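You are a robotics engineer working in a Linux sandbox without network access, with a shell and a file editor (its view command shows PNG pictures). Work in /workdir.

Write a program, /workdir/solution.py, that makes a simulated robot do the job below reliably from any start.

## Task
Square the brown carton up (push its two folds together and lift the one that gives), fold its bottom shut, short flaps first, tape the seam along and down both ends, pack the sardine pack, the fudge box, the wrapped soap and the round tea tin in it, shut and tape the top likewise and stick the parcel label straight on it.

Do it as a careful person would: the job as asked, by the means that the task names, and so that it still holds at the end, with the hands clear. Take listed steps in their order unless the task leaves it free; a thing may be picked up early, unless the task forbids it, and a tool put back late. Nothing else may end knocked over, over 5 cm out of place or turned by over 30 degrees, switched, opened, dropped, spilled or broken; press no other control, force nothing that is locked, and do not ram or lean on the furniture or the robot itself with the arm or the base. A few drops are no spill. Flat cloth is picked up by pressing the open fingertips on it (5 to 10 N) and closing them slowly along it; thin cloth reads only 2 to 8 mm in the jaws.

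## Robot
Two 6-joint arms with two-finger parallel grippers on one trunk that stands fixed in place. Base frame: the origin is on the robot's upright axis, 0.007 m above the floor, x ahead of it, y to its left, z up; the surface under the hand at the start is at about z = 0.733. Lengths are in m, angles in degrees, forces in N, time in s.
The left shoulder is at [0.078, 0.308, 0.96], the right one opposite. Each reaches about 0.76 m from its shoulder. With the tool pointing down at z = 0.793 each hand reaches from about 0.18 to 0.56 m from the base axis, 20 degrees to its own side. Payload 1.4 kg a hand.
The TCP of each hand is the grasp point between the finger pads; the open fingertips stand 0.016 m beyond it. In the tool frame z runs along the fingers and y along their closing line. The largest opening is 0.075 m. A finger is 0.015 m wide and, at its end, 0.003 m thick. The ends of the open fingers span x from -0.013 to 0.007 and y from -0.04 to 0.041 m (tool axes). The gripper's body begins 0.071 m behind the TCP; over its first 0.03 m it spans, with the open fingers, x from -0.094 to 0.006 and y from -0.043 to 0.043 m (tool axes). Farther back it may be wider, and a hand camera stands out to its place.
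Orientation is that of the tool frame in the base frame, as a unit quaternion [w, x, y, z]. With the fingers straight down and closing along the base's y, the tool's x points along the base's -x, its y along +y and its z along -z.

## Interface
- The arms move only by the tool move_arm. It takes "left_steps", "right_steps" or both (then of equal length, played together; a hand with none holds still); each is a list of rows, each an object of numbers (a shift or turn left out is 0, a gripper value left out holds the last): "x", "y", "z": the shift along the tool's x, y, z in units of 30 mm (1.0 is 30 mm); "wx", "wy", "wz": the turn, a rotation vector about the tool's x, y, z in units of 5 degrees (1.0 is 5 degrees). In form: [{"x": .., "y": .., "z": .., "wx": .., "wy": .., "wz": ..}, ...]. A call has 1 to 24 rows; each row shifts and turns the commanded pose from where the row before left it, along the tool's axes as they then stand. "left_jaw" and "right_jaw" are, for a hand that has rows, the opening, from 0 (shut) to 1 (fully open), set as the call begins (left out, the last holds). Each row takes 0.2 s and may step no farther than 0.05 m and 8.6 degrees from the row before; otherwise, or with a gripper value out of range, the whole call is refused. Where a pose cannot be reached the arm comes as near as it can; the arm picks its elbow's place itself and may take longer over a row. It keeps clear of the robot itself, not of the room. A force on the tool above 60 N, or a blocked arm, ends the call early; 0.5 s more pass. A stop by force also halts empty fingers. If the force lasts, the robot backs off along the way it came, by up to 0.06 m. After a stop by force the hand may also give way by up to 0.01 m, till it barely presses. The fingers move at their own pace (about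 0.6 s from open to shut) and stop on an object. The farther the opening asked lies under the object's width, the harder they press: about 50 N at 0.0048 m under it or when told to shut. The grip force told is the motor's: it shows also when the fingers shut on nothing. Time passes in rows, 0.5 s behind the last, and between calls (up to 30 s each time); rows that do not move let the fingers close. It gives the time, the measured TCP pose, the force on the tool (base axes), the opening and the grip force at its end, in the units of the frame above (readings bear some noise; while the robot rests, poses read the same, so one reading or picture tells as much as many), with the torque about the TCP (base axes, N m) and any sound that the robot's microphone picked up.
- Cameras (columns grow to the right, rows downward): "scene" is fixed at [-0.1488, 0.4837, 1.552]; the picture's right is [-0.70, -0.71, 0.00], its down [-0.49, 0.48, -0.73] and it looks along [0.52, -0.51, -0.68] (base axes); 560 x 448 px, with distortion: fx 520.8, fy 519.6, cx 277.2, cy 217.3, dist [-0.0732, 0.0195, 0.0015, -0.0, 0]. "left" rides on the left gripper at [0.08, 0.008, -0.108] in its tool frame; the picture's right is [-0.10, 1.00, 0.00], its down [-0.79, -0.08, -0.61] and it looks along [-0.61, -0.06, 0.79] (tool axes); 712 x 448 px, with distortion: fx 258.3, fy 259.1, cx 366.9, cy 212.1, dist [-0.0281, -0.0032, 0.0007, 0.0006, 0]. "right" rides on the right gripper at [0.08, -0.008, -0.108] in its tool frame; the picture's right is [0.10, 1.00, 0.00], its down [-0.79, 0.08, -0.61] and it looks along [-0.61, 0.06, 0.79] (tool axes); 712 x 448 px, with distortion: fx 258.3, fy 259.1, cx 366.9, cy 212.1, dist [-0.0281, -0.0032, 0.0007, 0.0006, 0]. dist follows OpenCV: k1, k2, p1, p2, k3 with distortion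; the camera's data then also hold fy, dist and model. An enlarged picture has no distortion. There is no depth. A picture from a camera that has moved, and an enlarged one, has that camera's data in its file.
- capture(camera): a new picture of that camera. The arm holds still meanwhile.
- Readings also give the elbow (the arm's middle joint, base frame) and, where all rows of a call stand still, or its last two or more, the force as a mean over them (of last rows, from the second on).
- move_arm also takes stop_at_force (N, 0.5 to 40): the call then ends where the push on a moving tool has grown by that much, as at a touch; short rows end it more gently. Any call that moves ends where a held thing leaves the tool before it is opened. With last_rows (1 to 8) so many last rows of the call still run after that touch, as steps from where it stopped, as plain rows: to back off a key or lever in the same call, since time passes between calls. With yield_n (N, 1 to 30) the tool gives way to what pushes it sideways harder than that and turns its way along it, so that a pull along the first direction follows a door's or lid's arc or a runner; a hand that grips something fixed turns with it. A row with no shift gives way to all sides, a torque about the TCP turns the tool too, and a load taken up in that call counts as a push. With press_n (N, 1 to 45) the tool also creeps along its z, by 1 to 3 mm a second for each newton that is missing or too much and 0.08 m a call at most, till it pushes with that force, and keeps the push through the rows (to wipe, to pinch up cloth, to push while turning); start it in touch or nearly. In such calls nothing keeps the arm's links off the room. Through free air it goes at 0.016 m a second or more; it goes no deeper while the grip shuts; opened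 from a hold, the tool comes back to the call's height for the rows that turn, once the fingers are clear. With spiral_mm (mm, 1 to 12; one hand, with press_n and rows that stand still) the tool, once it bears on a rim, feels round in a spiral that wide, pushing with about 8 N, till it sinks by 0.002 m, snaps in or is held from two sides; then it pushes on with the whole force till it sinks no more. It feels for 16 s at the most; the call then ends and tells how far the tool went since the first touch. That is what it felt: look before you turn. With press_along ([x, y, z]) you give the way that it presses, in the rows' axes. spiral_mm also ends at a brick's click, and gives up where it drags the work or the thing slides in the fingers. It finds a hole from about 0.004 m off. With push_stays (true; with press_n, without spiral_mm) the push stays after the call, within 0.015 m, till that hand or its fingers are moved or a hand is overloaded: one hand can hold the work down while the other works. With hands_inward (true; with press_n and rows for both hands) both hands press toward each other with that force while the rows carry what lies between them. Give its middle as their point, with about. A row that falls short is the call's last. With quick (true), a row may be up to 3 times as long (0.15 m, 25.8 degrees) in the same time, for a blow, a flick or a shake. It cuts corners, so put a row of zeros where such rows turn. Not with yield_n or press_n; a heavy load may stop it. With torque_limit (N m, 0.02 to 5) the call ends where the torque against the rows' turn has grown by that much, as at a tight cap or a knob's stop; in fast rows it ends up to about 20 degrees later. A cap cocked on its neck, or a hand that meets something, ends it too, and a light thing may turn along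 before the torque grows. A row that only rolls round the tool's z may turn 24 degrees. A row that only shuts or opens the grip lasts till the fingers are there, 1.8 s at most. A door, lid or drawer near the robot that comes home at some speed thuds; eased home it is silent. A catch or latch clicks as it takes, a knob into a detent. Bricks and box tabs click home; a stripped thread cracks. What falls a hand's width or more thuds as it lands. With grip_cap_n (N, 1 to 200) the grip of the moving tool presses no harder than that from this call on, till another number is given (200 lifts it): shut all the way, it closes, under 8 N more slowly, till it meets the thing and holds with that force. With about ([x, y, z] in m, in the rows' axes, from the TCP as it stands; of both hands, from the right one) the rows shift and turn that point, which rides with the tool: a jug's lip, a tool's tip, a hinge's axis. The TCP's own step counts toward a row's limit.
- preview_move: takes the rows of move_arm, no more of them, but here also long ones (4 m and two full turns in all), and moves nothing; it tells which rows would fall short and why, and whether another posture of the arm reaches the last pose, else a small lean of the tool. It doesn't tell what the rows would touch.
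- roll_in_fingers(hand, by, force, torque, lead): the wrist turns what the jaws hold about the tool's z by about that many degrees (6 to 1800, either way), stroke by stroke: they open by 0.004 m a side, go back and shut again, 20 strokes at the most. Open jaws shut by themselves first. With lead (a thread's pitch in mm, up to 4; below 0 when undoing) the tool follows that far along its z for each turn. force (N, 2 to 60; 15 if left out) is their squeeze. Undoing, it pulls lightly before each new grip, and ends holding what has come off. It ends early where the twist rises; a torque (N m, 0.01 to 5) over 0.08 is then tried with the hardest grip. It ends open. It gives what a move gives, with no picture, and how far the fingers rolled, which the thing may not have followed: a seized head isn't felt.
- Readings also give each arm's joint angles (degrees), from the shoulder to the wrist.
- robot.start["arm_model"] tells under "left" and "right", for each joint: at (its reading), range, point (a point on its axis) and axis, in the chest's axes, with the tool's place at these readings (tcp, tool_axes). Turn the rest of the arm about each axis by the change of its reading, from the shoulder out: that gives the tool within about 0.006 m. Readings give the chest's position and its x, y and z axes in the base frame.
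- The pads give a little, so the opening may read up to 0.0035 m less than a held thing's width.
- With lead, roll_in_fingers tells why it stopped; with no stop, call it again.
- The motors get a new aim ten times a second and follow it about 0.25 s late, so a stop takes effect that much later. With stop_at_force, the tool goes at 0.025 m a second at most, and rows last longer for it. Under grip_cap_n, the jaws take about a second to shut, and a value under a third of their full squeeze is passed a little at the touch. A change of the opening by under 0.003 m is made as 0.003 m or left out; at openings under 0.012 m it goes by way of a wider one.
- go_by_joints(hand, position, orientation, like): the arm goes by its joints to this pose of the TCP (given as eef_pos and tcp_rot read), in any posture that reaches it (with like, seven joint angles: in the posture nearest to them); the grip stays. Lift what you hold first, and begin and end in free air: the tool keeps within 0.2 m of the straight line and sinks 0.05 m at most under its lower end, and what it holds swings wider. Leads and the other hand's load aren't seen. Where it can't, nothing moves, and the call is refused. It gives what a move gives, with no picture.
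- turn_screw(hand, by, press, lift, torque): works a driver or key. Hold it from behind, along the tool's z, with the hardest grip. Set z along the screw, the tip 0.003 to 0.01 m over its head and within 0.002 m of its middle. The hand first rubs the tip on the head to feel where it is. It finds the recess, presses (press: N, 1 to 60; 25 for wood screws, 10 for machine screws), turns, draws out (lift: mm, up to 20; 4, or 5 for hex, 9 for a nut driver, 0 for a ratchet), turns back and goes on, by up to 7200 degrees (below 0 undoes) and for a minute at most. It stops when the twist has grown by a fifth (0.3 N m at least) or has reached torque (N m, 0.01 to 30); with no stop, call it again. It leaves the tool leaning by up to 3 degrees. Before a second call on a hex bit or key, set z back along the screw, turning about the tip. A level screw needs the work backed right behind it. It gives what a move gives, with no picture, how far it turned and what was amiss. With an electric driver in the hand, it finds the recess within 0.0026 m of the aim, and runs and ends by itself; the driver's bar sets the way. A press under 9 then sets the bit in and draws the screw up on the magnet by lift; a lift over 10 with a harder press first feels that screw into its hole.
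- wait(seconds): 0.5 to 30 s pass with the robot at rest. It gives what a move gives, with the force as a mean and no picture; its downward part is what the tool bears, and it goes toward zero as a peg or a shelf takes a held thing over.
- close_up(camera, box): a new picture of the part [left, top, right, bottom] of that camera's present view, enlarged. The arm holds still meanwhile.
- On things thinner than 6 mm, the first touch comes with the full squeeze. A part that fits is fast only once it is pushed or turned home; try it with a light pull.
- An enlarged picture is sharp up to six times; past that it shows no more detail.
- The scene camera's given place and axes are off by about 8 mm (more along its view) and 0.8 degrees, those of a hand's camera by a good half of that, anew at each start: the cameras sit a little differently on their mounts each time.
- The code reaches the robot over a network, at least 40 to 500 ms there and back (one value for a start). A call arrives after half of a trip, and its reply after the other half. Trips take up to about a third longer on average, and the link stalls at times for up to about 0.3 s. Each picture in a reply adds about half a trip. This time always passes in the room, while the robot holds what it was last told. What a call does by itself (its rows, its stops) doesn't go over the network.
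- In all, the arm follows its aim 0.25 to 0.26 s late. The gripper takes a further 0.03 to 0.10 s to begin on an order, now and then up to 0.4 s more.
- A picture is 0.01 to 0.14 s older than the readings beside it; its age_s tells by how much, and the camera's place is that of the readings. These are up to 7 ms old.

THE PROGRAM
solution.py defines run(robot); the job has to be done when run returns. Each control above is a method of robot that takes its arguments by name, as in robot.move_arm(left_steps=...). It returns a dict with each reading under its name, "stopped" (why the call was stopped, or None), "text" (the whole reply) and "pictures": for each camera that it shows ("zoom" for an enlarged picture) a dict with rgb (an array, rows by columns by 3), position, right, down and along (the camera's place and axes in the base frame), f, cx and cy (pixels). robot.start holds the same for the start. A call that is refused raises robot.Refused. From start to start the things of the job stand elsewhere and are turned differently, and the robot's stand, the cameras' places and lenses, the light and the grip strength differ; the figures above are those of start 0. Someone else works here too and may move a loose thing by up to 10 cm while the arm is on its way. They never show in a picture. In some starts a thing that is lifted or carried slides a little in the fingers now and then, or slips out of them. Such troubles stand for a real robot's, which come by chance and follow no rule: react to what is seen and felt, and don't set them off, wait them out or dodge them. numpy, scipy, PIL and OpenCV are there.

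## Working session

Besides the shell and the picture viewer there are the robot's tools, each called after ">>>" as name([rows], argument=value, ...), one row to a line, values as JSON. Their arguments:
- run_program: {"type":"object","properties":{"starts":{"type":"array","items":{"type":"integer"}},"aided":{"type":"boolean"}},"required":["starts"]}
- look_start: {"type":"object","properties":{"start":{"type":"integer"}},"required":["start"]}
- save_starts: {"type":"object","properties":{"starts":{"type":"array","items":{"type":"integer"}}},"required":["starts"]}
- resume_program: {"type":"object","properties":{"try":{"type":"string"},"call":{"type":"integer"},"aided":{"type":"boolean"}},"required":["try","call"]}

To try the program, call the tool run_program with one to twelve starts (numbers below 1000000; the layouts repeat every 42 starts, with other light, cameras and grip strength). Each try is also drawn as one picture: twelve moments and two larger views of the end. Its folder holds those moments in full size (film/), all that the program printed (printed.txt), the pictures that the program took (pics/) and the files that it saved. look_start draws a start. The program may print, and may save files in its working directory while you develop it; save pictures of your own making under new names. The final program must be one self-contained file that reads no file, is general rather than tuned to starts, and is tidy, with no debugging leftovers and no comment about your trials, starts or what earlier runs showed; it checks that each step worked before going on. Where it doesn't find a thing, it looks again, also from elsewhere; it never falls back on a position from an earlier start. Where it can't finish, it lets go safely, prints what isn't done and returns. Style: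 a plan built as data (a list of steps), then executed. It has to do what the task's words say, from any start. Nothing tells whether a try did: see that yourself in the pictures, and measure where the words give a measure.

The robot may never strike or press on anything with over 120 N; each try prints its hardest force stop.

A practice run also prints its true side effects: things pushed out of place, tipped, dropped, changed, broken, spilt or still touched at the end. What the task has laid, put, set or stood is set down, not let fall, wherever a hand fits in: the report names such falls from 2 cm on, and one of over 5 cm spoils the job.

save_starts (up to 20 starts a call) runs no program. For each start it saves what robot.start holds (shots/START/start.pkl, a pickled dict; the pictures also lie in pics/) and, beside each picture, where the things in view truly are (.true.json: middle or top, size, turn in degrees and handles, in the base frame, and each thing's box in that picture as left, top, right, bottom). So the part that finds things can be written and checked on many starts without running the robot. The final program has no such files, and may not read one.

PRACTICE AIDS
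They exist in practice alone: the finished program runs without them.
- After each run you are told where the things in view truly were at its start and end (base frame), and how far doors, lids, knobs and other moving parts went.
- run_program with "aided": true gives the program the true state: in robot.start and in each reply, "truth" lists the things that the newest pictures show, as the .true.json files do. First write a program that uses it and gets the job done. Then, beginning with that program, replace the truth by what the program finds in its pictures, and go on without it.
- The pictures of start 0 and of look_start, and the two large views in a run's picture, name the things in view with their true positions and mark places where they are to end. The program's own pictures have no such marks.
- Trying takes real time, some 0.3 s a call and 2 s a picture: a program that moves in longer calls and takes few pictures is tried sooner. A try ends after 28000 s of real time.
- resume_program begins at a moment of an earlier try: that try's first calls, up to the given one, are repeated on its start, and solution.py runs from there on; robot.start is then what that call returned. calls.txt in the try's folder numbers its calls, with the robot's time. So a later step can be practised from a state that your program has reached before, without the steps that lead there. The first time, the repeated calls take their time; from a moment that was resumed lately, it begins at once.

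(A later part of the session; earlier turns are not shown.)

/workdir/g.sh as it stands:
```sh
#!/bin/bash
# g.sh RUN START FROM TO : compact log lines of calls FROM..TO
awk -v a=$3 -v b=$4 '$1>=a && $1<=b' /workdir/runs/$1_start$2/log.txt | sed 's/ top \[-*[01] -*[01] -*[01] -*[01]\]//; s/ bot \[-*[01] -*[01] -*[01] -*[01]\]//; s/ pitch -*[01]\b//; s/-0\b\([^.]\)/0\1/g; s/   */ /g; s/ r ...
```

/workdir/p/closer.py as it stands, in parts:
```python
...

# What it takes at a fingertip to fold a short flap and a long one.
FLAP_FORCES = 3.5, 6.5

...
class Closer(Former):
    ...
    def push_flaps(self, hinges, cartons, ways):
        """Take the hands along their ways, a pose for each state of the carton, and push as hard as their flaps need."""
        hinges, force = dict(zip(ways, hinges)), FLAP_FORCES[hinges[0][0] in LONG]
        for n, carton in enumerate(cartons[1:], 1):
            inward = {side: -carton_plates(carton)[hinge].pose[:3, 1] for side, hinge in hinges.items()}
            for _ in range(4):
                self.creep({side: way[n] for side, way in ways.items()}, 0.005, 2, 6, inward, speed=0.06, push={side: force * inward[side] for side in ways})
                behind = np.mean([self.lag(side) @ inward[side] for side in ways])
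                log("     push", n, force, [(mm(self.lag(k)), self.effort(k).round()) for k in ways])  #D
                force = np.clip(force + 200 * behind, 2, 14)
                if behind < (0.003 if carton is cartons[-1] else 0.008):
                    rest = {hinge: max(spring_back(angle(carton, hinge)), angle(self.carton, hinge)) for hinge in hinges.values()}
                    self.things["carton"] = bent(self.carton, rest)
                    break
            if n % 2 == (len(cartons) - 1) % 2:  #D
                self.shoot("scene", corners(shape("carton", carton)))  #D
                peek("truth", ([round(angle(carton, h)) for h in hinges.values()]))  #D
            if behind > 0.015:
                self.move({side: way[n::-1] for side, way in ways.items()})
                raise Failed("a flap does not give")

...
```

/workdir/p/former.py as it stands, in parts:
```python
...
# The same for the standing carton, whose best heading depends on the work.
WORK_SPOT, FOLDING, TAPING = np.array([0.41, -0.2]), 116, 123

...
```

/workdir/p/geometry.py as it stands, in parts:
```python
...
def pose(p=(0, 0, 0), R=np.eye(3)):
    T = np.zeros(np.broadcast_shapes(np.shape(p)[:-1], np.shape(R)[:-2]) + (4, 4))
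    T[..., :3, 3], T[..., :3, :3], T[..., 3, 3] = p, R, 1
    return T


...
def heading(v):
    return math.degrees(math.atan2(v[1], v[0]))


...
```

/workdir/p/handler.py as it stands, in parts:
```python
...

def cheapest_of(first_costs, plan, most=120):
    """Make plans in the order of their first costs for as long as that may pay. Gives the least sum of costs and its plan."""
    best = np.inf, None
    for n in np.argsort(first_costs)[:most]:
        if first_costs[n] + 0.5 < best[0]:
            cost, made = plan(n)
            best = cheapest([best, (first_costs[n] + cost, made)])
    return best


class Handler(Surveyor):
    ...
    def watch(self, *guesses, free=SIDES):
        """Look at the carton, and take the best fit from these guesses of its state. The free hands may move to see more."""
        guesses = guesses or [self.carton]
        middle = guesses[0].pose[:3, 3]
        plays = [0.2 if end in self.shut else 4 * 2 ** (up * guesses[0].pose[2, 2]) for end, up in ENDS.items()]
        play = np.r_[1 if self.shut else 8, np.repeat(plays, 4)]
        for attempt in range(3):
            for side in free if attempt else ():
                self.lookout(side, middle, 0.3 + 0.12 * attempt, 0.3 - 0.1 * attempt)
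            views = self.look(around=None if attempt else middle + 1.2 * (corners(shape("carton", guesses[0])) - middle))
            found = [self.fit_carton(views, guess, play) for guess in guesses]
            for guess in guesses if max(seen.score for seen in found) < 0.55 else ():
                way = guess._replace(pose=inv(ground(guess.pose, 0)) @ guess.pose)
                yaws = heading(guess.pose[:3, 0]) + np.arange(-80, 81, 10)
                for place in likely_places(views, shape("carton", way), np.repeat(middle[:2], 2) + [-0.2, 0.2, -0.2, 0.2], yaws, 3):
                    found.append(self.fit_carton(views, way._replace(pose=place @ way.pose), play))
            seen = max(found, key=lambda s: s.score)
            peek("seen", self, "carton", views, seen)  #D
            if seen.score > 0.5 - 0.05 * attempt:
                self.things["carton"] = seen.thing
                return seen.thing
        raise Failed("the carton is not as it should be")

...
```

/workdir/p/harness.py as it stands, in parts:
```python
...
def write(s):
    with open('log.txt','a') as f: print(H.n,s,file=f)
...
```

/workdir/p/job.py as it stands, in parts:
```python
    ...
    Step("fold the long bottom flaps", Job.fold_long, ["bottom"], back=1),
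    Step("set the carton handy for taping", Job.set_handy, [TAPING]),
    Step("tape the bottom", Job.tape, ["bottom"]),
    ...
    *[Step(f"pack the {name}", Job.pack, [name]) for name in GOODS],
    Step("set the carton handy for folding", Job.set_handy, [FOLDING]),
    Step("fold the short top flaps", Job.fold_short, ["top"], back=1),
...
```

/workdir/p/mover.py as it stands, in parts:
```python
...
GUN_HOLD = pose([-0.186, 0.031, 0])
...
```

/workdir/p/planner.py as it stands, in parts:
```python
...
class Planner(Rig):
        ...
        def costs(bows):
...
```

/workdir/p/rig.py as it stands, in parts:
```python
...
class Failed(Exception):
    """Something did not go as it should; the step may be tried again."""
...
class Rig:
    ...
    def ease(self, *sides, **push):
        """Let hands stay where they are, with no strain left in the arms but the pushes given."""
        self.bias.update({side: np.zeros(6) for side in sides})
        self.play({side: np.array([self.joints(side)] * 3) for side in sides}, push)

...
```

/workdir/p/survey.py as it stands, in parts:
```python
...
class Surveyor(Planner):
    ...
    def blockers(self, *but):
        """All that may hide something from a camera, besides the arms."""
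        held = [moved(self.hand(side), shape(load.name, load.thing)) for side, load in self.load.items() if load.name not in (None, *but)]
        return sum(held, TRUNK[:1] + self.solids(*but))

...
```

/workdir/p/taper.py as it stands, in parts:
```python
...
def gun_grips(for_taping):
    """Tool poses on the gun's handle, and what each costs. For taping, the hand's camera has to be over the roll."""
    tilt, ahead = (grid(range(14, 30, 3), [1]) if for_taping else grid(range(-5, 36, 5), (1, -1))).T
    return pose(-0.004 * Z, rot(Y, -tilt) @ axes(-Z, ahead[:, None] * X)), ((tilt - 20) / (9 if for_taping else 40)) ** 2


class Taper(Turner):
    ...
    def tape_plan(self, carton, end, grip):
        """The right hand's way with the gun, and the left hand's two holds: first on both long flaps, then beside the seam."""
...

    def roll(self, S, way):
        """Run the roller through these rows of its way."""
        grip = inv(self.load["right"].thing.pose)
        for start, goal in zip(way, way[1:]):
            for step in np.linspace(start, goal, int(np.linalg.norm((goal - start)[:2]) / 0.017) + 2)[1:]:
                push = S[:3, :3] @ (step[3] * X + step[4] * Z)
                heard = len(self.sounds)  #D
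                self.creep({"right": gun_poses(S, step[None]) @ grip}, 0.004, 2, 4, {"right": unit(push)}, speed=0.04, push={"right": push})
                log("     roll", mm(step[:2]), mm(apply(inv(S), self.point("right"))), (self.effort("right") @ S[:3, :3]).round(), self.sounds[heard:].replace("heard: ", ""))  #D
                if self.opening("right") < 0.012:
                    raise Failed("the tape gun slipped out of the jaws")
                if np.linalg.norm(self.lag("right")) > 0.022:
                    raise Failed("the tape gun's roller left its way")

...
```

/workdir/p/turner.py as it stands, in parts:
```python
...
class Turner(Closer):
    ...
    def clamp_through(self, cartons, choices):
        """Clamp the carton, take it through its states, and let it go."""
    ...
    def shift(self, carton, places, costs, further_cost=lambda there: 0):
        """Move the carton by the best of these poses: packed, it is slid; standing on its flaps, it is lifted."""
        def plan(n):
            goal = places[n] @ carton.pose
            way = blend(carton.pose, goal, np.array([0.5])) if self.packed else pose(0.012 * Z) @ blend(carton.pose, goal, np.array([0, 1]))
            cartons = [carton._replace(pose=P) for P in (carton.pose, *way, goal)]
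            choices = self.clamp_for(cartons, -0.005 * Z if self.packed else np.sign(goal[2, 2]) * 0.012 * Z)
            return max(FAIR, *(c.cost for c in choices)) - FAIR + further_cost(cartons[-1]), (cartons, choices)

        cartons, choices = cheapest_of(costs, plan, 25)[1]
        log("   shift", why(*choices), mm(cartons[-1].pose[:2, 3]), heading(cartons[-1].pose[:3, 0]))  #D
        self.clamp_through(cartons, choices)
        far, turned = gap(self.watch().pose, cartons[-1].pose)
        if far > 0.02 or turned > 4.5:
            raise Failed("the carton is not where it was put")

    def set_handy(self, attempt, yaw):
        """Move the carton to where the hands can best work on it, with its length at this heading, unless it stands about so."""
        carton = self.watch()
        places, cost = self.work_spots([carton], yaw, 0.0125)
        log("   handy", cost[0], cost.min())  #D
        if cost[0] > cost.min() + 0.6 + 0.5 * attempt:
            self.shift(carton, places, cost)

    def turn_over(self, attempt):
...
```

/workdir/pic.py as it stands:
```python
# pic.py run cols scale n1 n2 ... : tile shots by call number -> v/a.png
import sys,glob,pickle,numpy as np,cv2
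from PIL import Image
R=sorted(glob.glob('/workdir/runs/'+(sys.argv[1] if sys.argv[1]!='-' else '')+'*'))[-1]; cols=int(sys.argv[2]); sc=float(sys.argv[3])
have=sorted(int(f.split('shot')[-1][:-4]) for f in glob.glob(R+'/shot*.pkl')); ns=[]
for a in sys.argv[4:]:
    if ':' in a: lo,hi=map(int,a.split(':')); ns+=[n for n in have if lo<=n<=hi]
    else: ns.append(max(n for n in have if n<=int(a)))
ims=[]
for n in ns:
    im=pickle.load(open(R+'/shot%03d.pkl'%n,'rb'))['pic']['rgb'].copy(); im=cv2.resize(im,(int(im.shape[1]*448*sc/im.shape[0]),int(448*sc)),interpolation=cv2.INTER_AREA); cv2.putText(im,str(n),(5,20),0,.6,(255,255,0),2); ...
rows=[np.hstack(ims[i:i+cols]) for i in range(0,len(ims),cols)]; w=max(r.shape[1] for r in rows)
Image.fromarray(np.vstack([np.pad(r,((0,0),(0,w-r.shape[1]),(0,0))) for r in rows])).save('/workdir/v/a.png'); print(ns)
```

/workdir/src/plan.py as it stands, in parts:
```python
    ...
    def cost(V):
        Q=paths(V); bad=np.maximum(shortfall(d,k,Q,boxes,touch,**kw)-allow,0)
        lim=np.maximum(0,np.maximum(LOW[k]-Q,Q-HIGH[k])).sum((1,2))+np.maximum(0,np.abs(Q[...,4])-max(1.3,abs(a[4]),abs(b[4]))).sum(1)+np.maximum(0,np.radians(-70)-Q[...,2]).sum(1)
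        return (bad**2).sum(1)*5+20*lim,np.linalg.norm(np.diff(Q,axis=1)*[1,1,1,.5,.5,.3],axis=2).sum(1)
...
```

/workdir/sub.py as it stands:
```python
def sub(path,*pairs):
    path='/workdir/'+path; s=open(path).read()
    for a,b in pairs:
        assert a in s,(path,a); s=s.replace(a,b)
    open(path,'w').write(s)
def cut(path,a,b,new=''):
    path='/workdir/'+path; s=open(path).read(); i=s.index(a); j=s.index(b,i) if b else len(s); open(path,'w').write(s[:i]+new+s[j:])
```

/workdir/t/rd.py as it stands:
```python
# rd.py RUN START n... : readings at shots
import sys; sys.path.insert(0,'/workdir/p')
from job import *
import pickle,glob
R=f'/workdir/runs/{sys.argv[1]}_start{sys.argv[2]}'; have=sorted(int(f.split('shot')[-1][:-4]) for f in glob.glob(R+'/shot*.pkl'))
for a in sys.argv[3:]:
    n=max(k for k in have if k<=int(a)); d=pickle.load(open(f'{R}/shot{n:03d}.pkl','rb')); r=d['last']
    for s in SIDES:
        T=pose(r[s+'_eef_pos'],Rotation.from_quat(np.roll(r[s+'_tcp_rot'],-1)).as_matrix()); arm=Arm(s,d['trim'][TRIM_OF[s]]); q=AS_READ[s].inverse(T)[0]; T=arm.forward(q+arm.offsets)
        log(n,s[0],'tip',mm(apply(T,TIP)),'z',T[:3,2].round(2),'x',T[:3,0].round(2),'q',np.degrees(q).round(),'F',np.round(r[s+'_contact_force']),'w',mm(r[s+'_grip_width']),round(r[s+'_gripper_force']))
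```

```bash
cd /workdir && python3 pic.py 086_start4 3 1.2 278 282 300; python3 t/rd.py 086 4 278 282; for r in "086 0 296 320" "086 2 455 480" "084 6 276 300" "084 5 361 420"; do ./g.sh $r | grep "TRUE\|push" | cut -c1-110; echo; done
```

```text
[278, 282, 300]
278 l tip [367 -112 971] z [0.3 -0.46 -0.83] x [-0.17 0.84 -0.52] q [-55 30 -20 45 -2 23] F [-7 11 -1] w 0 35
278 r tip [441 -246 971] z [0.26 0.38 -0.89] x [0.17 -0.93 -0.34] q [3 8 8 58 23 -88] F [-6 -3 -2] w 0 46
282 l tip [368 -120 956] z [0.21 -0.42 -0.88] x [-0.17 0.87 -0.46] q [-55 38 -33 54 -5 25] F [-8 13 3] w 0 34
282 r tip [436 -235 946] z [0.09 0.32 -0.94] x [0.17 -0.94 -0.3] q [7 17 -0 66 20 -89] F [-8 -4 0] w 0 46
306 push 1 3.5 (([0 0 4] [1 -1 -1]) ([1 -3 3] [-2 2 0]))
307 push 2 2.77 (([2 -3 0] [1 -2 -3]) ([-1 3 -3] [-1 2 -2]))
308 (57 56) TRUE [390 -202 134] yaw 119 c 86 bot [53 -5 51 -2]
309 push 3 3.39 (([2 -5 -4] [1 -3 -5]) ([-1 4 -3] [0 2 -3]))
310 push 4 4.35 (([1 -4 -7] [1 -3 -6]) ([-1 4 -3] [0 2 -4]))
311 (82 81) TRUE [391 -204 134] yaw 119 c 87 bot [72 -5 76 -3]
313 push 5 5.4 (([1 -1 10] [0 1 -3]) ([0 5 0] [0 1 -4]))
315 push 6 4.35 (([0 -1 5] [-1 1 -3]) ([-1 5 -1] [1 1 -5]))
316 (107 107) TRUE [393 -205 134] yaw 119 c 88 bot [117 -6 104 -1]
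317 push 7 3.81 (([3 -3 8] [-1 2 -2]) ([-3 2 -1] [1 0 -4]))
319 push 8 2.86 (([-1 -1 3] [-1 2 -1]) ([-1 -1 -1] [1 -1 -3]))
320 (132 132) TRUE [393 -199 134] yaw 119 c 88 bot [136 -6 130 -1]

466 push 1 3.5 (([2 2 3] [1 -2 -2]) ([1 -3 4] [-2 2 -1]))
467 push 2 2.64 (([1 -5 -2] [1 -2 -3]) ([-2 4 -2] [-1 2 -2]))
468 (56 57) TRUE [390 -223 134] yaw 114 c 87 bot [52 -4 52 -1]
469 push 3 3.41 (([2 -6 -4] [1 -2 -4]) ([-1 5 -2] [0 2 -4]))
471 push 4 4.37 (([2 -3 -2] [1 -1 -5]) ([0 3 1] [0 2 -3]))
472 (82 82) TRUE [391 -225 134] yaw 114 c 88 bot [83 -4 82 -2]
474 push 5 4.54 (([1 -3 5] [1 -1 -4]) ([0 4 2] [0 2 -3]))
476 push 6 3.75 (([0 2 8] [-1 2 -1]) ([-2 1 -1] [1 1 -4]))
477 (107 107) TRUE [393 -222 134] yaw 114 c 88 bot [117 -4 107 -2]
478 push 7 3.17 (([1 -2 3] [0 1 -2]) ([0 -5 0] [1 -1 -3]))
479 push 8 3.07 (([0 -1 0] [0 1 -2]) ([-1 -6 0] [1 -1 -2]))
480 (132 132) TRUE [393 -220 134] yaw 114 c 88 bot [135 -4 129 -2]

287 push 1 3.5 (([-1 1 2] [0 -1 -2]) ([2 -3 3] [-1 2 0]))
288 push 2 2.75 (([1 -2 -1] [1 -2 -3]) ([0 3 -3] [-1 2 -2]))
289 (56 56) TRUE [382 -207 135] yaw 117 c 87 bot [52 -1 51 0]
290 push 3 3.31 (([1 -4 -3] [1 -2 -4]) ([0 3 -5] [0 2 -4]))
291 push 4 4.25 (([1 -5 -7] [1 -2 -6]) ([0 3 -7] [0 2 -6]))
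292 (82 82) TRUE [383 -207 135] yaw 117 c 87 bot [71 -3 72 -2]
293 push 5 5.76 (([-1 -4 -5] [0 -1 -7]) ([0 3 -7] [1 1 -7]))
295 push 6 6.82 (([7 -8 37] [0 0 -6]) ([-1 4 2] [0 0 -5]))
296 (107 107) TRUE [384 -208 135] yaw 117 c 88 bot [143 -4 112 -1]
298 push 7 2.68 (([4 -9 27] [0 1 -1]) ([0 -8 0] [0 -1 -4]))
300 push 8 2 (([4 -6 12] [-1 4 0]) ([0 -5 0] [0 -2 -1]))

371 push 1 3.5 (([1 0 2] [1 -2 -2]) ([-2 3 0] [-2 3 0]))
373 push 2 3.64 (([1 -6 -4] [2 -4 -5]) ([-4 8 -4] [-3 4 -1]))
374 (56 57) TRUE [414 -219 138] yaw 119 c 84 bot [50 -3 48 -4]
376 push 3 5.15 (([4 -9 -9] [3 -6 -9]) ([-4 9 -11] [-3 5 -4]))
378 push 3 7.77 (([4 -7 -6] [3 -7 -11]) ([-3 8 -10] [-3 7 -6]))
379 push 3 9.81 (([3 -6 -4] [3 -7 -12]) ([-2 8 -9] [-3 8 -8]))
381 push 3 11.6 (([3 -5 -2] [4 -8 -14]) ([-2 8 -9] [-4 8 -10]))
383 push 4 13.1 (([1 -10 -10] [3 -8 -18]) ([-6 7 -13] [-3 6 -11]))
385 push 4 14 (([2 -10 -9] [4 -8 -20]) ([-5 6 -11] [-4 7 -11]))
387 push 4 14 (([2 -10 -8] [4 -8 -20]) ([-5 6 -11] [-3 8 -12]))
389 push 4 14 (([2 -9 -8] [4 -8 -20]) ([-5 5 -10] [-3 8 -13]))
390 (81 82) TRUE [417 -217 138] yaw 119 c 84 bot [70 -8 66 -10]
392 push 5 14 (([-8 -17 -14] [1 -7 -21]) ([-15 3 -19] [-4 5 -13]))
394 push 5 14 (([-7 -17 -10] [1 -7 -22]) ([-15 3 -18] [-3 4 -15]))
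396 push 5 14 (([-6 -17 -10] [1 -7 -22]) ([-14 2 -18] [-3 5 -16]))
398 push 5 14 (([-6 -16 -9] [1 -7 -21]) ([-13 2 -18] [-2 5 -16]))
400 push 6 14 (([-6 -18 -18] [1 -6 -24]) ([-16 3 -26] [2 2 -21]))
402 push 6 14 (([-9 -19 -17] [0 -5 -24]) ([-18 2 -23] [2 1 -21]))
404 push 6 14 (([-9 -19 -16] [0 -5 -24]) ([-17 2 -21] [0 1 -21]))
406 push 6 14 (([-9 -19 -15] [0 -5 -24]) ([-16 4 -21] [-1 0 -21]))
407 (107 107) TRUE [431 -211 136] yaw 119 c 85 bot [75 -9 71 -13]
409 push 7 14 (([-16 -20 -26] [-2 -2 -21]) ([-23 1 -30] [3 -4 -23]))
411 push 7 14 (([-16 -19 -25] [-1 -4 -25]) ([-22 1 -29] [2 -4 -23]))
413 push 7 14 (([-16 -19 -24] [-1 -4 -25]) ([-21 1 -29] [1 -5 -22]))
415 push 7 14 (([-17 -19 -23] [-2 -4 -25]) ([-20 2 -27] [1 -5 -22]))
416 FAILED fold_short a flap does not give (fold_short:167 push_flaps:135)
419 at failure TRUE [411 -225 138] yaw 119 c 90 bot [52 -1 47 -1]
```

View /workdir/v/a.png

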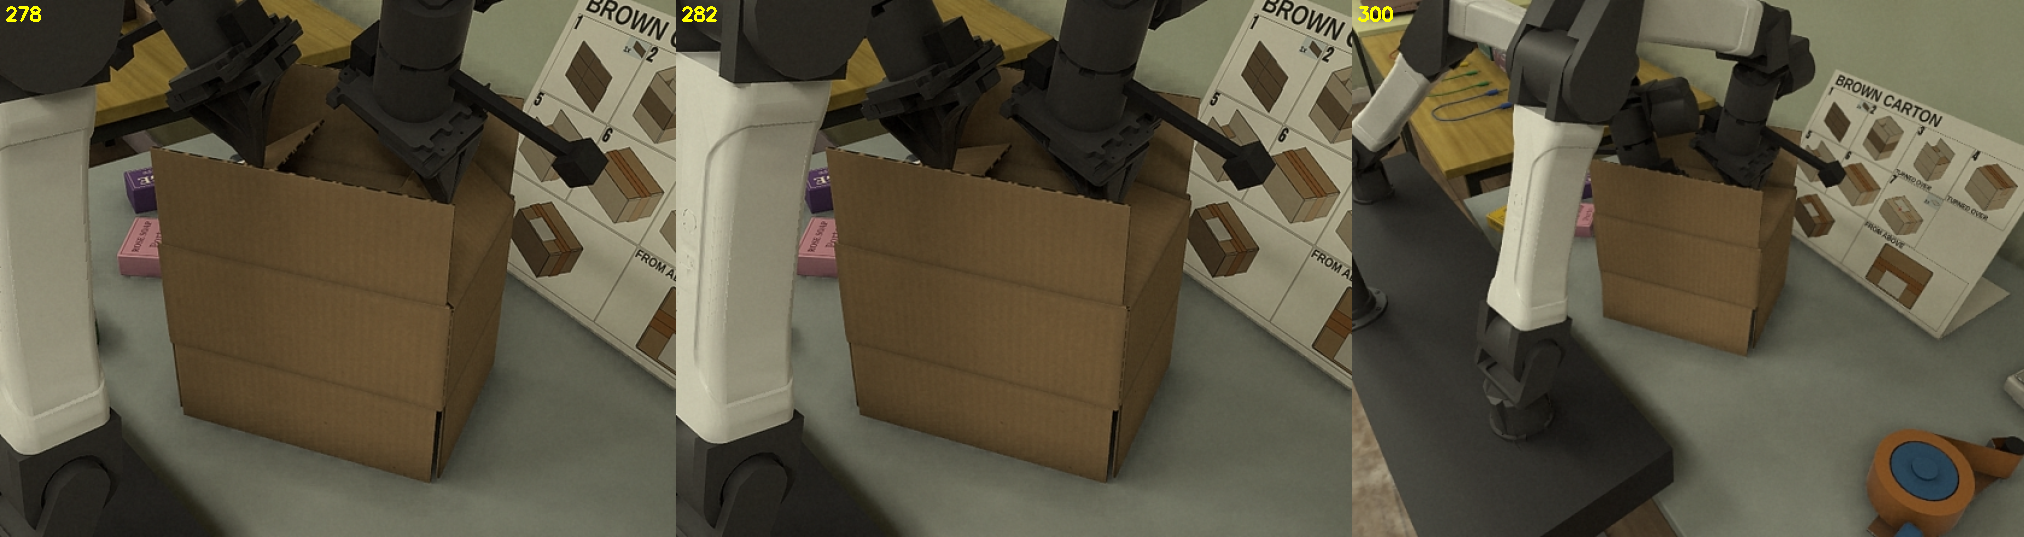

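```bash
cd /workdir && sed -n 20,127p p/labeller.py; PYTHONPATH=. python3 - <<'E'
from sub import *
sub('p/closer.py',('''as hard as their flaps need."""
        hinges, force = dict(zip(ways, hinges)), FLAP_FORCES[hinges[0][0] in LONG]
''','''as hard as their flaps need.

        Short flaps wedge between the long ones if the carton isn't quite square; they square it when the push is taken off."""
        hinges, short = dict(zip(ways, hinges)), hinges[0][0] in SHORT
        force, most = SHORT_FORCES if short else LONG_FORCES
'''),('''np.clip(force + 200 * behind, 2, 14)
''','''np.clip(force + 200 * behind, 2, most)
                if short and behind > 0.004:
                    self.ease(*ways)
'''),('''# What it takes at a fingertip to fold a short flap and a long one.
FLAP_FORCES = 3.5, 6.5''','''# What it usually takes at a fingertip to fold a flap, and the most that is tried.
SHORT_FORCES, LONG_FORCES = (3.5, 9), (6.5, 14)'''))
sub('p/handler.py',("seen = max(found, key=lambda s: s.score)\n            peek","seen = max(found, key=lambda s: s.score + 0.03 * (s is found[0]))\n            peek"))
E
```

```text
        def at(frame, ahead, up, pitch):
            return frame @ pose(LABEL_CREASE + ahead * X + up * Z, rot(Y, pitch)) @ pose(-LABEL_CREASE) @ grips

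        feeder, others = self.things["feeder"].pose, self.solids("carton", "feeder") + box
        stages = [Stage(at(feeder, ahead, up, first), opening, others)
                  for ahead, up, opening in ((-0.06, 0.004, 0.05), (0, -0.001, 0.05), (0.004, 0.02, 0), (-0.015, 0.105, 0)) if fetch]
        stages += [Stage(at(top, ahead, up, pitch), opening, self.solids("carton"), box) for ahead, up, pitch, opening in
                   ((0.008, 0.06, 6, 0), (0.005, 0.026, 6, 0), (0.001, 0.01, last / 2, 0), (0, -0.001, last, 0), (-0.04, 0.016, last, 0.012))]
        return self.choose("left", stages, (grips[:, 1, 2] / 0.4) ** 2 + (first / 25) ** 2 + ((last - 23) / 15) ** 2)

    def check_label(self):
        """See that the left hand has the label, and how that sits in the jaws."""
        label, hand = self.load["left"].thing, self.hand("left")

        def slid(v, frame=hand):
            return Thing(frame @ label.pose @ pose(LABEL_HOLD) @ nudge(v[:6]) @ pose(-LABEL_HOLD), v[6:])

        for attempt in range(2):
            if attempt:
                self.lookout("right", self.point("left"), 0.3, 0.15)
            views = self.look(("right", "scene"), apply(hand @ label.pose, 0.09 * grid((-1, 1), (-1, 1), [0])))
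            result = fit(views, lambda v: shape("label", slid(v)), np.r_[np.zeros(6), label.form], [0.005, 0.005, 0.002, 0.02, 0.04, 0.12, 12], self.blockers(), 0.006)
            peek("fit", "label", views, result.eyes, shape("label", slid(result.values)), result.match)  #D
            log("   held label", result.match, result.count, mm(result.values[:3]), np.degrees(result.values[3:6]).round(1), result.values[6])  #D
            if result.match > 0.35:
                return self.hold("left", "label", slid(result.values * [1, 1, 0, 0, 0, 1, 1], pose()), None)
        self.load["left"] = Load()
        raise Failed("the label is not in the jaws")

    def take_label(self, attempt):
        """Pinch the label's free end and peel it off the feeder. The carton is moved first if it is in the way."""
        if self.load["left"].name or "label" in self.things:
            return
        carton = self.watch()
        log("   label way", why(self.label_way(carton, True)))  #D
        if self.label_way(carton, True).cost > FAIR + 1:
            self.shift(carton, *self.work_spots([carton], TAPING, 0.03), lambda there: 2 * self.label_way(there, True).cost)
        for _ in range(4):
            way = self.label_way(self.carton, True)
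            self.make_way(way)
            self.come_to([way], [0.05])
            if self.close_look("left", "feeder"):
                break
        way = self.label_way(self.carton, True)
        log("   label way", why(way))  #D
        self.come_to([way], [0.05])
        self.creep({"left": blend(*way.poses[:2], np.array([0.6]))}, 0.002, 2, 4, speed=0.06)
        self.creep({"left": way.poses[1]}, 0.002, 3, 4, speed=0.04)
        if self.grip("left", 0) > 0.003:
            raise Failed("the jaws shut on something thicker than the label")
        grip = self.things["feeder"].pose[:3, :3].T @ self.hand("left")[:3, :3]
        grip = tip_at(LABEL_HOLD, rot(Y, -math.degrees(math.asin(abs(grip[0, 1])))) @ grip)
        self.hold("left", "label", Thing(inv(grip), [20]), None)
        self.move({"left": way.poses[2:4]}, 0.03)
        self.check_label()

    def dabs(self, carton, opening, other=None):
        """The right hand's way to press along the label with its fingertips, beginning above its far end."""
        S = seam_frame(carton)
        tilt, flip = grid(range(-40, 41, 5), (0, 180)).T
        turns = S[:3, :3] @ rot(Y, 180 + tilt) @ rot(Z, flip) if opening else ANY_TURN
        poses = [tip_on(spot, turns, Z) for spot in apply(S, np.outer(np.linspace(-0.045, 0.045, 6), X))]
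        stages = [Stage(P, opening, self.solids("carton", "label"), shape("carton", carton)) for P in poses]
        return self.choose("right", [Stage(pose(0.05 * Z) @ poses[0], opening, self.solids(), other=other)] + stages, 5 * (1 + turns[:, 2, 2]))

    def lay_label(self, attempt):
        """Lay the label along the middle of the seam, and let it go once the right fingertips pin it there."""
        if "label" in self.things:
            return
        for _ in range(2):
            way = self.label_way(self.watch(free=["right"]), False)
            self.make_way(way)
            self.come_to([way], [None])
            self.check_label()
        carton = self.watch(free=())
        way = self.label_way(carton, False)
        pin = self.dabs(carton, 0, self.arms["left"].inverse(way.poses[3])[0])
        log("   lay", why(way, pin))  #D
        for goal in way.poses[:4]:
            self.creep({"left": goal}, 0.002, 2, 3, speed=GENTLY)
        self.come_to([pin])
        self.creep({"right": pin.poses[1]}, 0.004, 2, loose={"right": Z}, speed=0.035)
        self.move({"right": pin.poses[1]}, rest=3, push={"right": -8 * Z})
        self.release("left", 0.012)
        self.move({"left": way.poses[4]}, GENTLY)
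        self.step_back("left")
        self.lift_off("right")

    def press_label(self, attempt):
        """Press the label down along its middle and its sides, and see that it lies flat and straight."""
        for opening in (0, 0.046):
            self.step_back("right")
            dabs = self.dabs(self.watch(), opening)
            self.come_to([dabs], [opening])
            for goal in dabs.poses[1:]:
                self.move({"right": pose(0.015 * Z) @ goal}, 0.06)
                self.move({"right": goal}, 0.035)
                self.move({"right": goal}, rest=2, push={"right": -8 * Z})
                self.move({"right": np.array([goal, goal, pose(0.015 * Z) @ goal])}, 0.06)
            self.lift_off("right")
        self.step_back("right")
        wanted = Thing(seam_frame(self.watch()) @ turn(Z, 180), [0])
        views = self.look(around=corners(shape("carton", self.carton)))
        seen = refit("label", views, wanted, self.blockers("carton", "label"), lift=0.002, tilt=1.0, form=[1])
        peek("seen", self, "label", views, seen)  #D
        far, turned = gap(seen.thing.pose, wanted.pose)
        if seen.score < SEEN or far > 0.03 or turned > 7:
            raise Failed("the label does not lie straight on the carton")
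```

```bash
cd /workdir && PYTHONPATH=. python3 - <<'E'
from sub import *
sub('p/labeller.py',("0.04, 0.12, 12], self.blockers(), 0.006)","0.04, 0.12, 12],\n                         self.blockers(\"label\"), 0.006)"))
sub('p/former.py',("116, 123","116, 128"))
sub('p/turner.py',('''        """Move the carton by the best of these poses: packed, it is slid; standing on its flaps, it is lifted."""
        def plan(n):
''','''        """Move the carton by the best of these poses, the first of which leaves it in place. Packed, it is slid; else it is lifted."""
        def plan(n):
            if n == 0:
                return further_cost(carton), ([], [])
'''),('''        log("   shift", why(*choices), mm(cartons[-1].pose[:2, 3]), heading(cartons[-1].pose[:3, 0]))  #D
        self.clamp_through(cartons, choices)
        far, turned = gap(self.watch().pose, cartons[-1].pose)
        if far > 0.02 or turned > 4.5:
            raise Failed("the carton is not where it was put")
''','''        log("   shift", costs[0], further_cost(carton), costs.min(), *((why(*choices), mm(cartons[-1].pose[:2, 3]), heading(cartons[-1].pose[:3, 0]), further_cost(cartons[-1])) if cartons else ()))  #D
        if cartons:
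            self.clamp_through(cartons, choices)
            far, turned = gap(self.watch().pose, cartons[-1].pose)
            if far > 0.02 or turned > 4.5 or further_cost(self.carton) > further_cost(cartons[-1]) + 1.5:
                raise Failed("the carton is not where it was put")
'''),('''    def set_handy(self, attempt, yaw):''','''    def set_handy(self, attempt, yaw=FOLDING, **options):'''),('''        log("   handy", cost[0], cost.min())  #D
        if cost[0] > cost.min() + 0.6 + 0.5 * attempt:
            self.shift(carton, places, cost)
''','''        cost[0] -= 0.6 + 0.5 * attempt
        self.shift(carton, places, cost, **options)
'''))
sub('p/taper.py',('''    def roll(self, S, way):''','''    def set_for_taping(self, attempt, end):
        grip = GUN_HOLD @ gun_grips(True)[0][2]
        self.set_handy(attempt, TAPING, further_cost=lambda there: max(0, sum(choice.cost for choice in self.tape_plan(there, end, grip)) - 1.5))

    def roll(self, S, way):'''))
s=open('p/job.py').read()
s=s.replace('Job.set_handy, [TAPING]','Job.set_for_taping, ["bottom"]',1).replace('Job.set_handy, [TAPING]','Job.set_for_taping, ["top"]',1).replace('Job.set_handy, [FOLDING]','Job.set_handy')
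open('p/job.py','w').write(s)
E
sed -i 's/def cheapest_of(first_costs, plan, most=120):/&/' p/handler.py; ./mk.sh 10 3; cat p/mover.py
```

```text
from handler import *

# ---------------------------------------------------------------- picking and placing the goods

SQUEEZE = {"sardine pack": 13, "fudge box": 6, "wrapped soap": 11, "tea tin": 13, "tape gun": 200}

# Where the jaws take the gun's handle, in the gun's frame.
GUN_HOLD = pose([-0.186, 0.031, 0])

# A thing to be moved: the grips that will do and the level frames where it may end, each with their costs;
# the height to come down from; and the solids that hem the hand in there, which has to be put up with.
Errand = namedtuple("Errand", "name grips prefer goals costs rise fence", defaults=(None, None, 0.06, []))


def level_frames(name, thing):
    """Frames where a thing is held, with z up and y along a way in which the jaws may close on it; and its half sizes in them."""
    if name == "tape gun":
        return (thing.pose @ GUN_HOLD)[None], np.array([0.06, 0.011, 0.029])
    solid = shape(name, thing)[0]
    up = int(np.abs(solid.pose[2, :3]).argmax())
    across, along = sorted(set(range(3)) - {up}, key=lambda k: solid.half[k])
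    yaws = np.arange(0, 360, 20) if solid.sides > 4 and up == 2 else heading(solid.pose[:3, along]) + np.array([0, 180])
    return pose(solid.pose[:3, 3], rot(Z, yaws)), solid.half[[along, across, up]]


def grips_on(half):
    """Tool poses in the level frame of a thing with these half sizes, and what each costs."""
    tilt, off = grid(range(-48, 49, 6), (0, -0.25, 0.25) if half[0] > 0.03 else [0]).T
    turns = rot(Y, 180 + tilt)
    height = np.maximum(half[2] - 0.022, 0.005 - half[2] + 0.008 * np.abs(turns[:, 2]).sum(1))
    return tip_at(np.outer(off * half[0], X) + np.outer(height, Z) + 0.008 * turns[:, :, 2], turns), (tilt / 45) ** 2 + np.abs(off)


class Mover(Handler):
    """Moves the goods from place to place."""

    def close_look(self, side, name):
        """Find a thing afresh in a hand's camera and the scene's. Gives whether it lies about where it was."""
        thing = self.things[name]
        views = self.look((side, "scene"), corners(shape(name, thing)).mean(0) + 0.15 * grid((-1, 1), (-1, 1), [0]))
        seen = self.find_near(name, views)
        peek("seen", self, name, views, seen)  #D
        if seen.score < SEEN:
            self.things[name] = self.hunt(name)
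            return False
        slip = offset(views[0].eye, seen.fit.eyes[0])
        near = apply(views[0].eye @ inv(nudge(0.6 * slip)) @ inv(views[0].eye), seen.thing.pose[:3, 3])
        self.things[name] = seen.thing._replace(pose=pose(np.r_[near[:2], seen.thing.pose[2, 3]], seen.thing.pose[:3, :3]))
        return astray(name, thing, seen.thing) < 0.012

    def pick_plan(self, side, errand):
        """The best way for a hand to take a thing so that it can also put it at one of the goals, if there are any."""
        name, grips, prefer = errand[:3]
        frames, half = level_frames(name, self.things[name])
        if errand.goals is not None:
            pairs = (errand.goals @ grips[:, None]).reshape(-1, 4, 4)
            placing = self.rate(side, self.put_stages(errand, pairs, 2 * half[1]), np.add.outer(prefer, errand.costs).ravel(), 0, 3)
            prefer = np.minimum(placing.reshape(len(grips), -1).min(1), 99) - bool(errand.fence) * min(placing.min(), DOABLE)
        lean, twist = grid((0, -9, 9), (0, -8, 8) if name == "tape gun" else [0]).T
        leans = pose(np.outer(0.0006 * np.abs(lean), Z), rot(Z, twist) @ rot(X, lean))
        poses = ((frames @ leans[:, None]).reshape(-1, 4, 4) @ grips[:, None]).reshape(-1, 4, 4)
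        prefer = np.add.outer(prefer, np.repeat(np.abs(lean) / 6 + np.abs(twist) / 10, len(frames))).ravel()
        opening = min(OPEN, 2 * half[1] + 0.024)
        choice = self.choose(side, [Stage(pose(0.045 * Z) @ poses @ pose(-0.025 * Z), opening, self.solids()), Stage(poses, opening, self.solids(name))], prefer)
        return choice.cost, choice, grips[choice.index // (len(leans) * len(frames))], frames[choice.index % len(frames)], opening

    def put_stages(self, errand, poses, width):
        return [Stage(pose(up * Z) @ poses, width + 0.008, errand.fence or self.solids(errand.name)) for up in (errand.rise, errand.rise / 2, 0)]

    def push_free(self, name):
        """Push a good that the jaws cannot get round to where there is more room."""
        solids, ways = shape(name, self.things[name]), rot(Z, np.arange(0, 360, 20)) @ X

        def plan(n):
            line = [*solids[0].pose[:2, 3], self.table + 0.013] - np.outer(np.arange(0, 0.09, 0.002), ways[n])
            behind = tip_at(line[(distance(line, solids[0]) > 0.014).argmax()], ANY_TURN)
            stages = [Stage(pose(0.02 * Z) @ behind @ pose(-0.03 * Z), 0, self.solids()), Stage(behind, 0, self.solids()),
                      Stage(pose(0.064 * ways[n]) @ behind, 0, self.solids(name))]
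            choice = cheapest(self.choose(side, stages, 1 + ANY_TURN[:, 2, 2]) for side in SIDES)
            return choice.cost, choice

        choice = cheapest_of(self.crowding(pose(0.05 * ways), solids, self.solids(name), 0.055, 0.03), plan, 8)[1]
        log("   push", name, why(choice), mm(choice.poses[2][:3, 3] - choice.poses[1][:3, 3]))  #D
        self.make_way(choice)
        self.come_to([choice])
        self.creep({choice.side: choice.poses[1]}, 0.004, 2, 4, speed=0.04)
        self.move({choice.side: choice.poses[2]}, GENTLY)
        self.move({choice.side: self.drawn_back(choice.side, choice.poses[2], 0.07)}, 0.06)
        self.close_look(choice.side, name)

    def take(self, errand, sides=SIDES):
        """Pick a thing up with the hand that is best for the errand. Gives that hand."""
        name = errand.name
        for left in range(5)[::-1]:
            cost, choice, grip, frame, opening = cheapest(self.pick_plan(side, errand) for side in sides)
            log("   pick", name, why(choice))  #D
            if cost > 1.5 * FAIR and sides == SIDES and left > 2:
                self.push_free(name)
                continue
            side = choice.side
            self.make_way(choice)
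            self.come_to([choice], [opening])
            if self.close_look(side, name):
                break
        else:
            raise Failed(f"the {name} does not stay where it was seen")
        frames, half = level_frames(name, self.things[name])
        found = frames[gap(frames, frame)[1].argmin()]
        goal = found @ inv(frame) @ choice.poses[1]
        self.creep({side: pose(0.034 * Z) @ goal}, 0.002, 2, speed=0.08)
        self.creep({side: goal}, 0.003, 3, 4, speed=0.035)
        if np.linalg.norm(self.lag(side) / [0.016, 0.016, 0.008]) > 1:
            log("   lag", mm(self.lag(side)), self.effort(side).round(), mm(self.point(side) - self.table * Z))  #D
            raise Failed(f"the fingers met something on their way to the {name}")
        if abs(self.grip(side, 0, SQUEEZE[name]) - 2 * half[1]) > 0.011:
            raise Failed(f"the jaws missed the {name}")
        log("   gripped", name, mm(self.opening(side)), mm(2 * half[1]), self.reply[side + "_gripper_force"])  #D
        self.hold(side, name, self.things[name]._replace(pose=inv(found @ grip) @ self.things[name].pose), grip)
        self.move({side: self.drawn_back(side, goal, 0.07)}, 0.06)
        log("   lifted", mm(self.opening(side)), self.reply[side + "_gripper_force"])  #D
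        self.check_held(side)
        return side

    def put_plan(self, side, errand):
        return self.choose(side, self.put_stages(errand, errand.goals @ self.load[side].grip, self.opening(side)), errand.costs)

    def put(self, side, errand):
        """Set what the hand holds down at the best of the errand's goals."""
        choice, width = self.put_plan(side, errand), self.opening(side)
        log("   put", errand.name, why(choice), mm(errand.goals[choice.index][:3, 3]))  #D
        self.make_way(choice)
        self.come_to([choice], [None])
        for up in (*np.linspace(errand.rise, 0.016, int(errand.rise / 0.035) + 1)[1:], 0):
            if up:
                self.creep({side: pose(up * Z) @ choice.poses[2]}, 0.003, 2, 4, {side: Z}, speed=0.06)
            else:
                self.move({side: choice.poses[2]}, GENTLY, push={side: -2.5 * Z})
            log("     down", mm(up), mm(self.lag(side)), self.effort(side).round())  #D
            if self.lag(side)[2] < (-0.009 if up else -0.016) or self.opening(side) < 0.012:
                self.move({side: choice.poses[0]}, 0.08)
                raise Failed(f"the {errand.name} did not get down to its place")
        self.release(side, width + 0.009)
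        self.creep({side: choice.poses[1::-1]}, 0.012, 3, 6, speed=0.08, grip_cap_n=200)

    def free_spots(self, name, thing, keep_off=(), handy=1.0):
        """Level frames for a thing on the table, and what each costs for lack of room and for being unhandy for the right arm."""
        half = level_frames(name, thing)[1]
        x, y, yaw = grid(np.arange(0.2, 0.6, 0.025), np.arange(-0.6, 0.45, 0.025), range(0, 180, 45)).T
        spots = pose(np.c_[x, y, np.full(len(x), self.table + half[2])], rot(Z, yaw))
        left, right = (np.hypot(x - SHOULDER[side][0], y - SHOULDER[side][1]) for side in SIDES)
        own = left if thing.pose[1, 3] > -0.1 else right
        cost = self.crowding(spots, [Solid(pose(), half)], self.solids(name) + list(keep_off), 0.055, 0.01) + 2 * np.hypot(x - thing.pose[0, 3], y - thing.pose[1, 3])
        cost += handy * np.clip((right - 0.42) / 0.04, 0, 1.5) ** 2 + (np.maximum(0, np.abs(own - 0.34) - 0.1) / 0.03) ** 2 + (np.maximum(0, 0.28 - x) / 0.03) ** 2
        best = np.argsort(cost)[:200]
        spots = np.array([spots[best], spots[best] @ turn(Z, 180)])
        taking = self.rate("right", [Stage(spots @ pose((0.025 - half[2]) * Z, rot(Y, 162)), OPEN, self.solids(name, *["carton"] * bool(keep_off)))], stay=0)
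        cost = cost[best] + handy * np.minimum(taking.reshape(2, -1).min(0) / FAIR, 1)
        best = np.argsort(cost)[:30]
        return np.concatenate(spots[:, best]), np.tile(cost[best] - cost.min(), 2)

    def shift_aside(self, name, keep_off=(), handy=1.0):
        thing = self.things[name]
        errand = Errand(name, *grips_on(level_frames(name, thing)[1]), *self.free_spots(name, thing, keep_off, handy))
        side = self.take(errand)
        self.put(side, errand)
        self.close_look(side, name)

    def make_room(self, zone, *keep_off):
        """Move the goods that reach into a solid out of it."""
        for name in GOODS:
            balls = balls_round(shape(name, self.things[name]), pose())
            if (distance(balls[:, :3], zone) < balls[:, 3]).any():
                self.shift_aside(name, [solid._replace(half=np.subtract(solid.half, 0.02)) for solid in (zone, *keep_off)])
                self.step_back()
```

>>> resume_program(try="086_start4", call=259, aided=true)

```text
start 4: the program ran to its end; ended at 884 s after 287 calls; force stops 0; side effects: none; picture: runs/089_start4/film.png
truly, at the start (base frame, m): brown carton middle [0.371, -0.158, 0.751], turned -95.0 degrees; sardine pack middle [0.264, 0.197, 0.763], turned -78.0 degrees; brown carton inside top [0.327, -0.154, 0.838], turned -95.0 degrees; fudge box middle [0.458, 0.225, 0.767], turned 163.0 degrees; wrapped soap middle [0.337, 0.0, 0.763], turned 1.0 degrees; round tea tin middle [0.233, 0.04, 0.77], turned -100.0 degrees; parcel label middle [0.519, 0.09, 0.825], turned -95.0 degrees; brown carton left bottom flap middle [0.285, -0.115, 0.758], turned to 0.0 degrees (shut 90.0, open 0.0); brown carton front bottom flap middle [0.278,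 -0.149, 0.751], turned to 0.0 degrees (shut 90.0, open 0.0); brown carton left wall middle [0.374, -0.123, 0.758], turned to 2.0 degrees (shut 90.0, open 0.0); brown carton back bottom flap middle [0.262, -0.318, 0.761], turned to 0.0 degrees (shut 90.0, open 0.0); brown carton left top flap middle [0.464, -0.131, 0.758], turned to 0.0 degrees (shut 90.0, open 0.0); brown carton front top flap middle [0.464, -0.166, 0.751], turned to 0.0 degrees (shut 90.0, open 0.0); brown carton back wall middle [0.355, -0.327, 0.761], turned to 178.0 degrees (shut 90.0, open 0.0); brown carton right bottom flap middle [0.263, -0.354, 0.754], turned to -0.0 degrees (shut 90.0, open 0.0); brown carton right wall middle [0.352, -0.362, 0.754], turned to 2.0 degrees (shut 90.0, open 0.0)
truly, at the end (base frame, m): brown carton middle [0.339, -0.246, 0.886], turned -53.0 degrees; sardine pack middle [0.264, 0.197, 0.763], turned -78.0 degrees; brown carton inside top [0.408, -0.195, 0.931], turned -53.0 degrees; fudge box middle [0.458, 0.225, 0.767], turned 163.0 degrees; wrapped soap middle [0.373, 0.127, 0.763], turned 45.0 degrees; round tea tin middle [0.233, 0.04, 0.77], turned -100.0 degrees; blue tape gun middle [0.337, -0.609, 0.778], turned 11.0 degrees; brown carton left bottom flap middle [0.362, -0.133, 0.933], turned to 90.0 degrees (shut 90.0, open 0.0); brown carton front top flap middle [0.339, -0.246, 0.792], turned to 1.3 degrees (shut 90.0, open 0.0); brown carton left wall middle [0.337, -0.098, 0.886], turned to 89.0 degrees (shut 90.0, open 0.0); letter scale middle [0.688, -0.694, 0.766], turned -103.0 degrees; brown carton front bottom flap middle [0.373, -0.221, 0.936], turned to 90.2 degrees (shut 90.0, open 0.0); brown carton back bottom flap middle [0.445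, -0.171, 0.936], turned to 90.3 degrees (shut 90.0, open 0.0)
truly, parts that move: brown carton left bottom flap turns from 90 (shut) to 0 (open) degrees: 0 at the start, -0.8 to 133.9 on the way, 90 at the end; brown carton front bottom flap turns from 90 (shut) to 0 (open) degrees: 0 at the start, -0.1 to 90.3 on the way, 90.2 at the end; brown carton left wall turns from 90 (shut) to 0 (open) degrees: 2 at the start, 2 to 135 on the way, 89 at the end; brown carton back bottom flap turns from 90 (shut) to 0 (open) degrees: 0 at the start, -18.3 to 90.3 on the way, 90.3 at the end; brown carton left top flap turns from 90 (shut) to 0 (open) degrees: 0 at the start, 0 to 0.3 on the way, 0.2 at the end; brown carton front top flap turns from 90 (shut) to 0 (open) degrees: 0 at the start, -0.8 to 3.5 on the way, 1.3 at the end; brown carton back wall turns from 90 (shut) to 0 (open) degrees: 178 at the start, 45 to 178 on the way, 91 at the end; brown carton right bottom flap turns from 90 (shut) to 0 (open) degrees: -0 at the start, -0.9 to 136.3 on the way, 90 at the end
```

```bash
cd /workdir && ./g.sh 089 4 259 600 | grep -v "roll \[\|strain\| see " | cut -c1-150
```

```text
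259 begin 10:09:47 (/workdir/runs/086_start4/ck0259.pkl 2.5)
265 short ((l 0.3) (r 1))
276 push 1 3.5 (([0 1 2] [1 -2 -2]) ([4 -1 5] [-2 1 1]))
277 push 2 2.67 (([0 -3 0] [1 -2 -3]) ([1 5 -2] [-1 2 -2]))
278 (57 56) TRUE [399 -174 134] yaw 120 c 88 top [0 2 0 1] bot [58 -6 51 1]
279 push 3 3.23 (([0 -4 -2] [1 -2 -4]) ([1 5 -3] [-1 2 -3]))
280 push 4 3.95 (([0 -5 -5] [1 -2 -6]) ([0 5 -4] [0 1 -4]))
282 (82 81) TRUE [400 -173 134] yaw 120 c 88 top [0 2 0 0] bot [72 -6 76 0]
284 push 5 5.01 (([0 -5 -8] [1 -3 -9]) ([-1 5 -7] [1 1 -8]))
287 push 6 6.54 (([6 -5 23] [-2 3 -1]) ([3 0 18] [0 -1 -1]))
288 (107 107) TRUE [400 -173 134] yaw 120 c 88 top [0 2 0 0] bot [131 -6 126 0]
290 push 7 2.45 (([0 -1 6] [-1 1 0]) ([0 0 7] [1 -2 0]))
291 push 8 2 (([-1 3 2] [-1 2 0]) ([-1 1 2] [0 -2 -1]))
292 (132 132) TRUE [400 -173 134] yaw 120 c 88 top [0 2 0 0] bot [134 -6 136 0]
299 STEP 6 fold_short | sim 511 wall 419 cpu 3
305 long (front bottom) ((l 1.4) (right 4.52 margin 8 lack [0 0.9 0 0.9] q [6 26 -15 80 46 73]))
322 (bent 2 [-1 1 0] [0 2 -5]) TRUE [402 -172 134] yaw 120 c 88 top [0 2 0 0] bot [89 -6 88 70]
336 push 1 6.5 (([1 1 4] [0 0 -5]))
337 push 2 5.76 (([0 1 0] [0 0 -6]))
338 (91) TRUE [402 -172 134] yaw 120 c 88 top [0 2 0 1] bot [90 -6 90 90]
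339 long (back bottom) ((l 2.1))
350 (bent 3 [1 2 1] [1 0 -5]) TRUE [403 -171 134] yaw 120 c 88 top [0 2 0 0] bot [90 72 90 90]
367 push 1 6.5 (([0 0 4] [-3 -2 -3]))
369 push 2 5.63 (([-4 -1 -2] [-1 0 -4]))
370 (91) TRUE [398 -175 134] yaw 120 c 89 bot [90 90 90 53]
379 STEP 7 fold_long | sim 637 wall 570 cpu 9
385 shift 1.8 6.08 0 ((l 0) (r 0.4)) [409 -199] 128 0.116
397 ([400 -174 135] (([-2 5 -4] [4 -8 1]) ([0 -3 1] [-7 8 1]))) TRUE [397 -173 134] yaw 120 c 89 top [0 1 0 2] bot [88 52 88 53]
399 ([400 -174 147] (([0 3 3] [3 -7 3]) ([2 -4 -1] [-6 8 0]))) TRUE [396 -171 143] yaw 120 pitch -2 c 89 top [0 1 0 2] bot [88 52 88 53]
402 ([409 -199 147] (([-6 -2 -3] [5 -8 0]) ([1 -3 1] [-6 7 0]))) TRUE [407 -195 145] yaw 128 roll 177 c 89 top [0 1 0 2] bot [88 52 88 53]
404 ([409 -199 135] (([-3 1 -4] [7 -8 -1]) ([2 -2 -1] [-5 8 0]))) TRUE [406 -195 136] yaw 128 roll 179 c 89 top [0 1 0 4] bot [88 52 88 53]
412 STEP 8 set_for_taping | sim 689 wall 625 cpu 16
415 pick tape gun ((r 0.9))
420 seen tape gun 0.77/0.77 126 [493 -655 29] 4 ERR [1 -4 3] -0.7 []
424 gripped tape gun 22 22 59.9
425 lifted 22 60.1
428 held tape gun 0.496 136 [0 0 -1] [0 -2 1] (ERR [1 -3 5] roller [1 -5 2])
431 tape ((r 0) (l 0.2) (l 2.4))
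439 held tape gun 0.523 176 [1 -1 2] [0 2 0] (ERR [1 -3 -1] roller [0 -3 -1])
442 tape ((r 0) (l 0.2) (l 2.3))
449 held tape gun 0.544 173 [1 -1 -1] [0 0 0] (ERR [0 -4 1] roller [-2 -3 1])
466 rips 3 of 3
484 rips 7 of 7
489 second ((l 2.2))
506 rips 5 of 5
521 rips 3 of 3
527 rips 0 of 0
529 lifted off [-2 -1 6] [0 0 0]
530 STEP 9 tape | sim 860 wall 853 cpu 24
536 held tape gun 0.475 196 [0 0 -1] [-1 0 0] (ERR [5 -5 2] roller [-1 -3 -1])
536 put tape gun ((r 0.7)) [296 -635 781]
540 down 16 [0 -2 -3] [0 0 -1]
541 down 0 [-2 2 -3] [0 1 -3]
546 seen tape gun 0.74/0.74 115 [488 -635 34] 11 ERR [4 -4 8] -0.4 []
546 gun is off by 8 5.12
546 STEP 10 return_gun | sim 883 wall 879 cpu 26
546 LEFT ()
```

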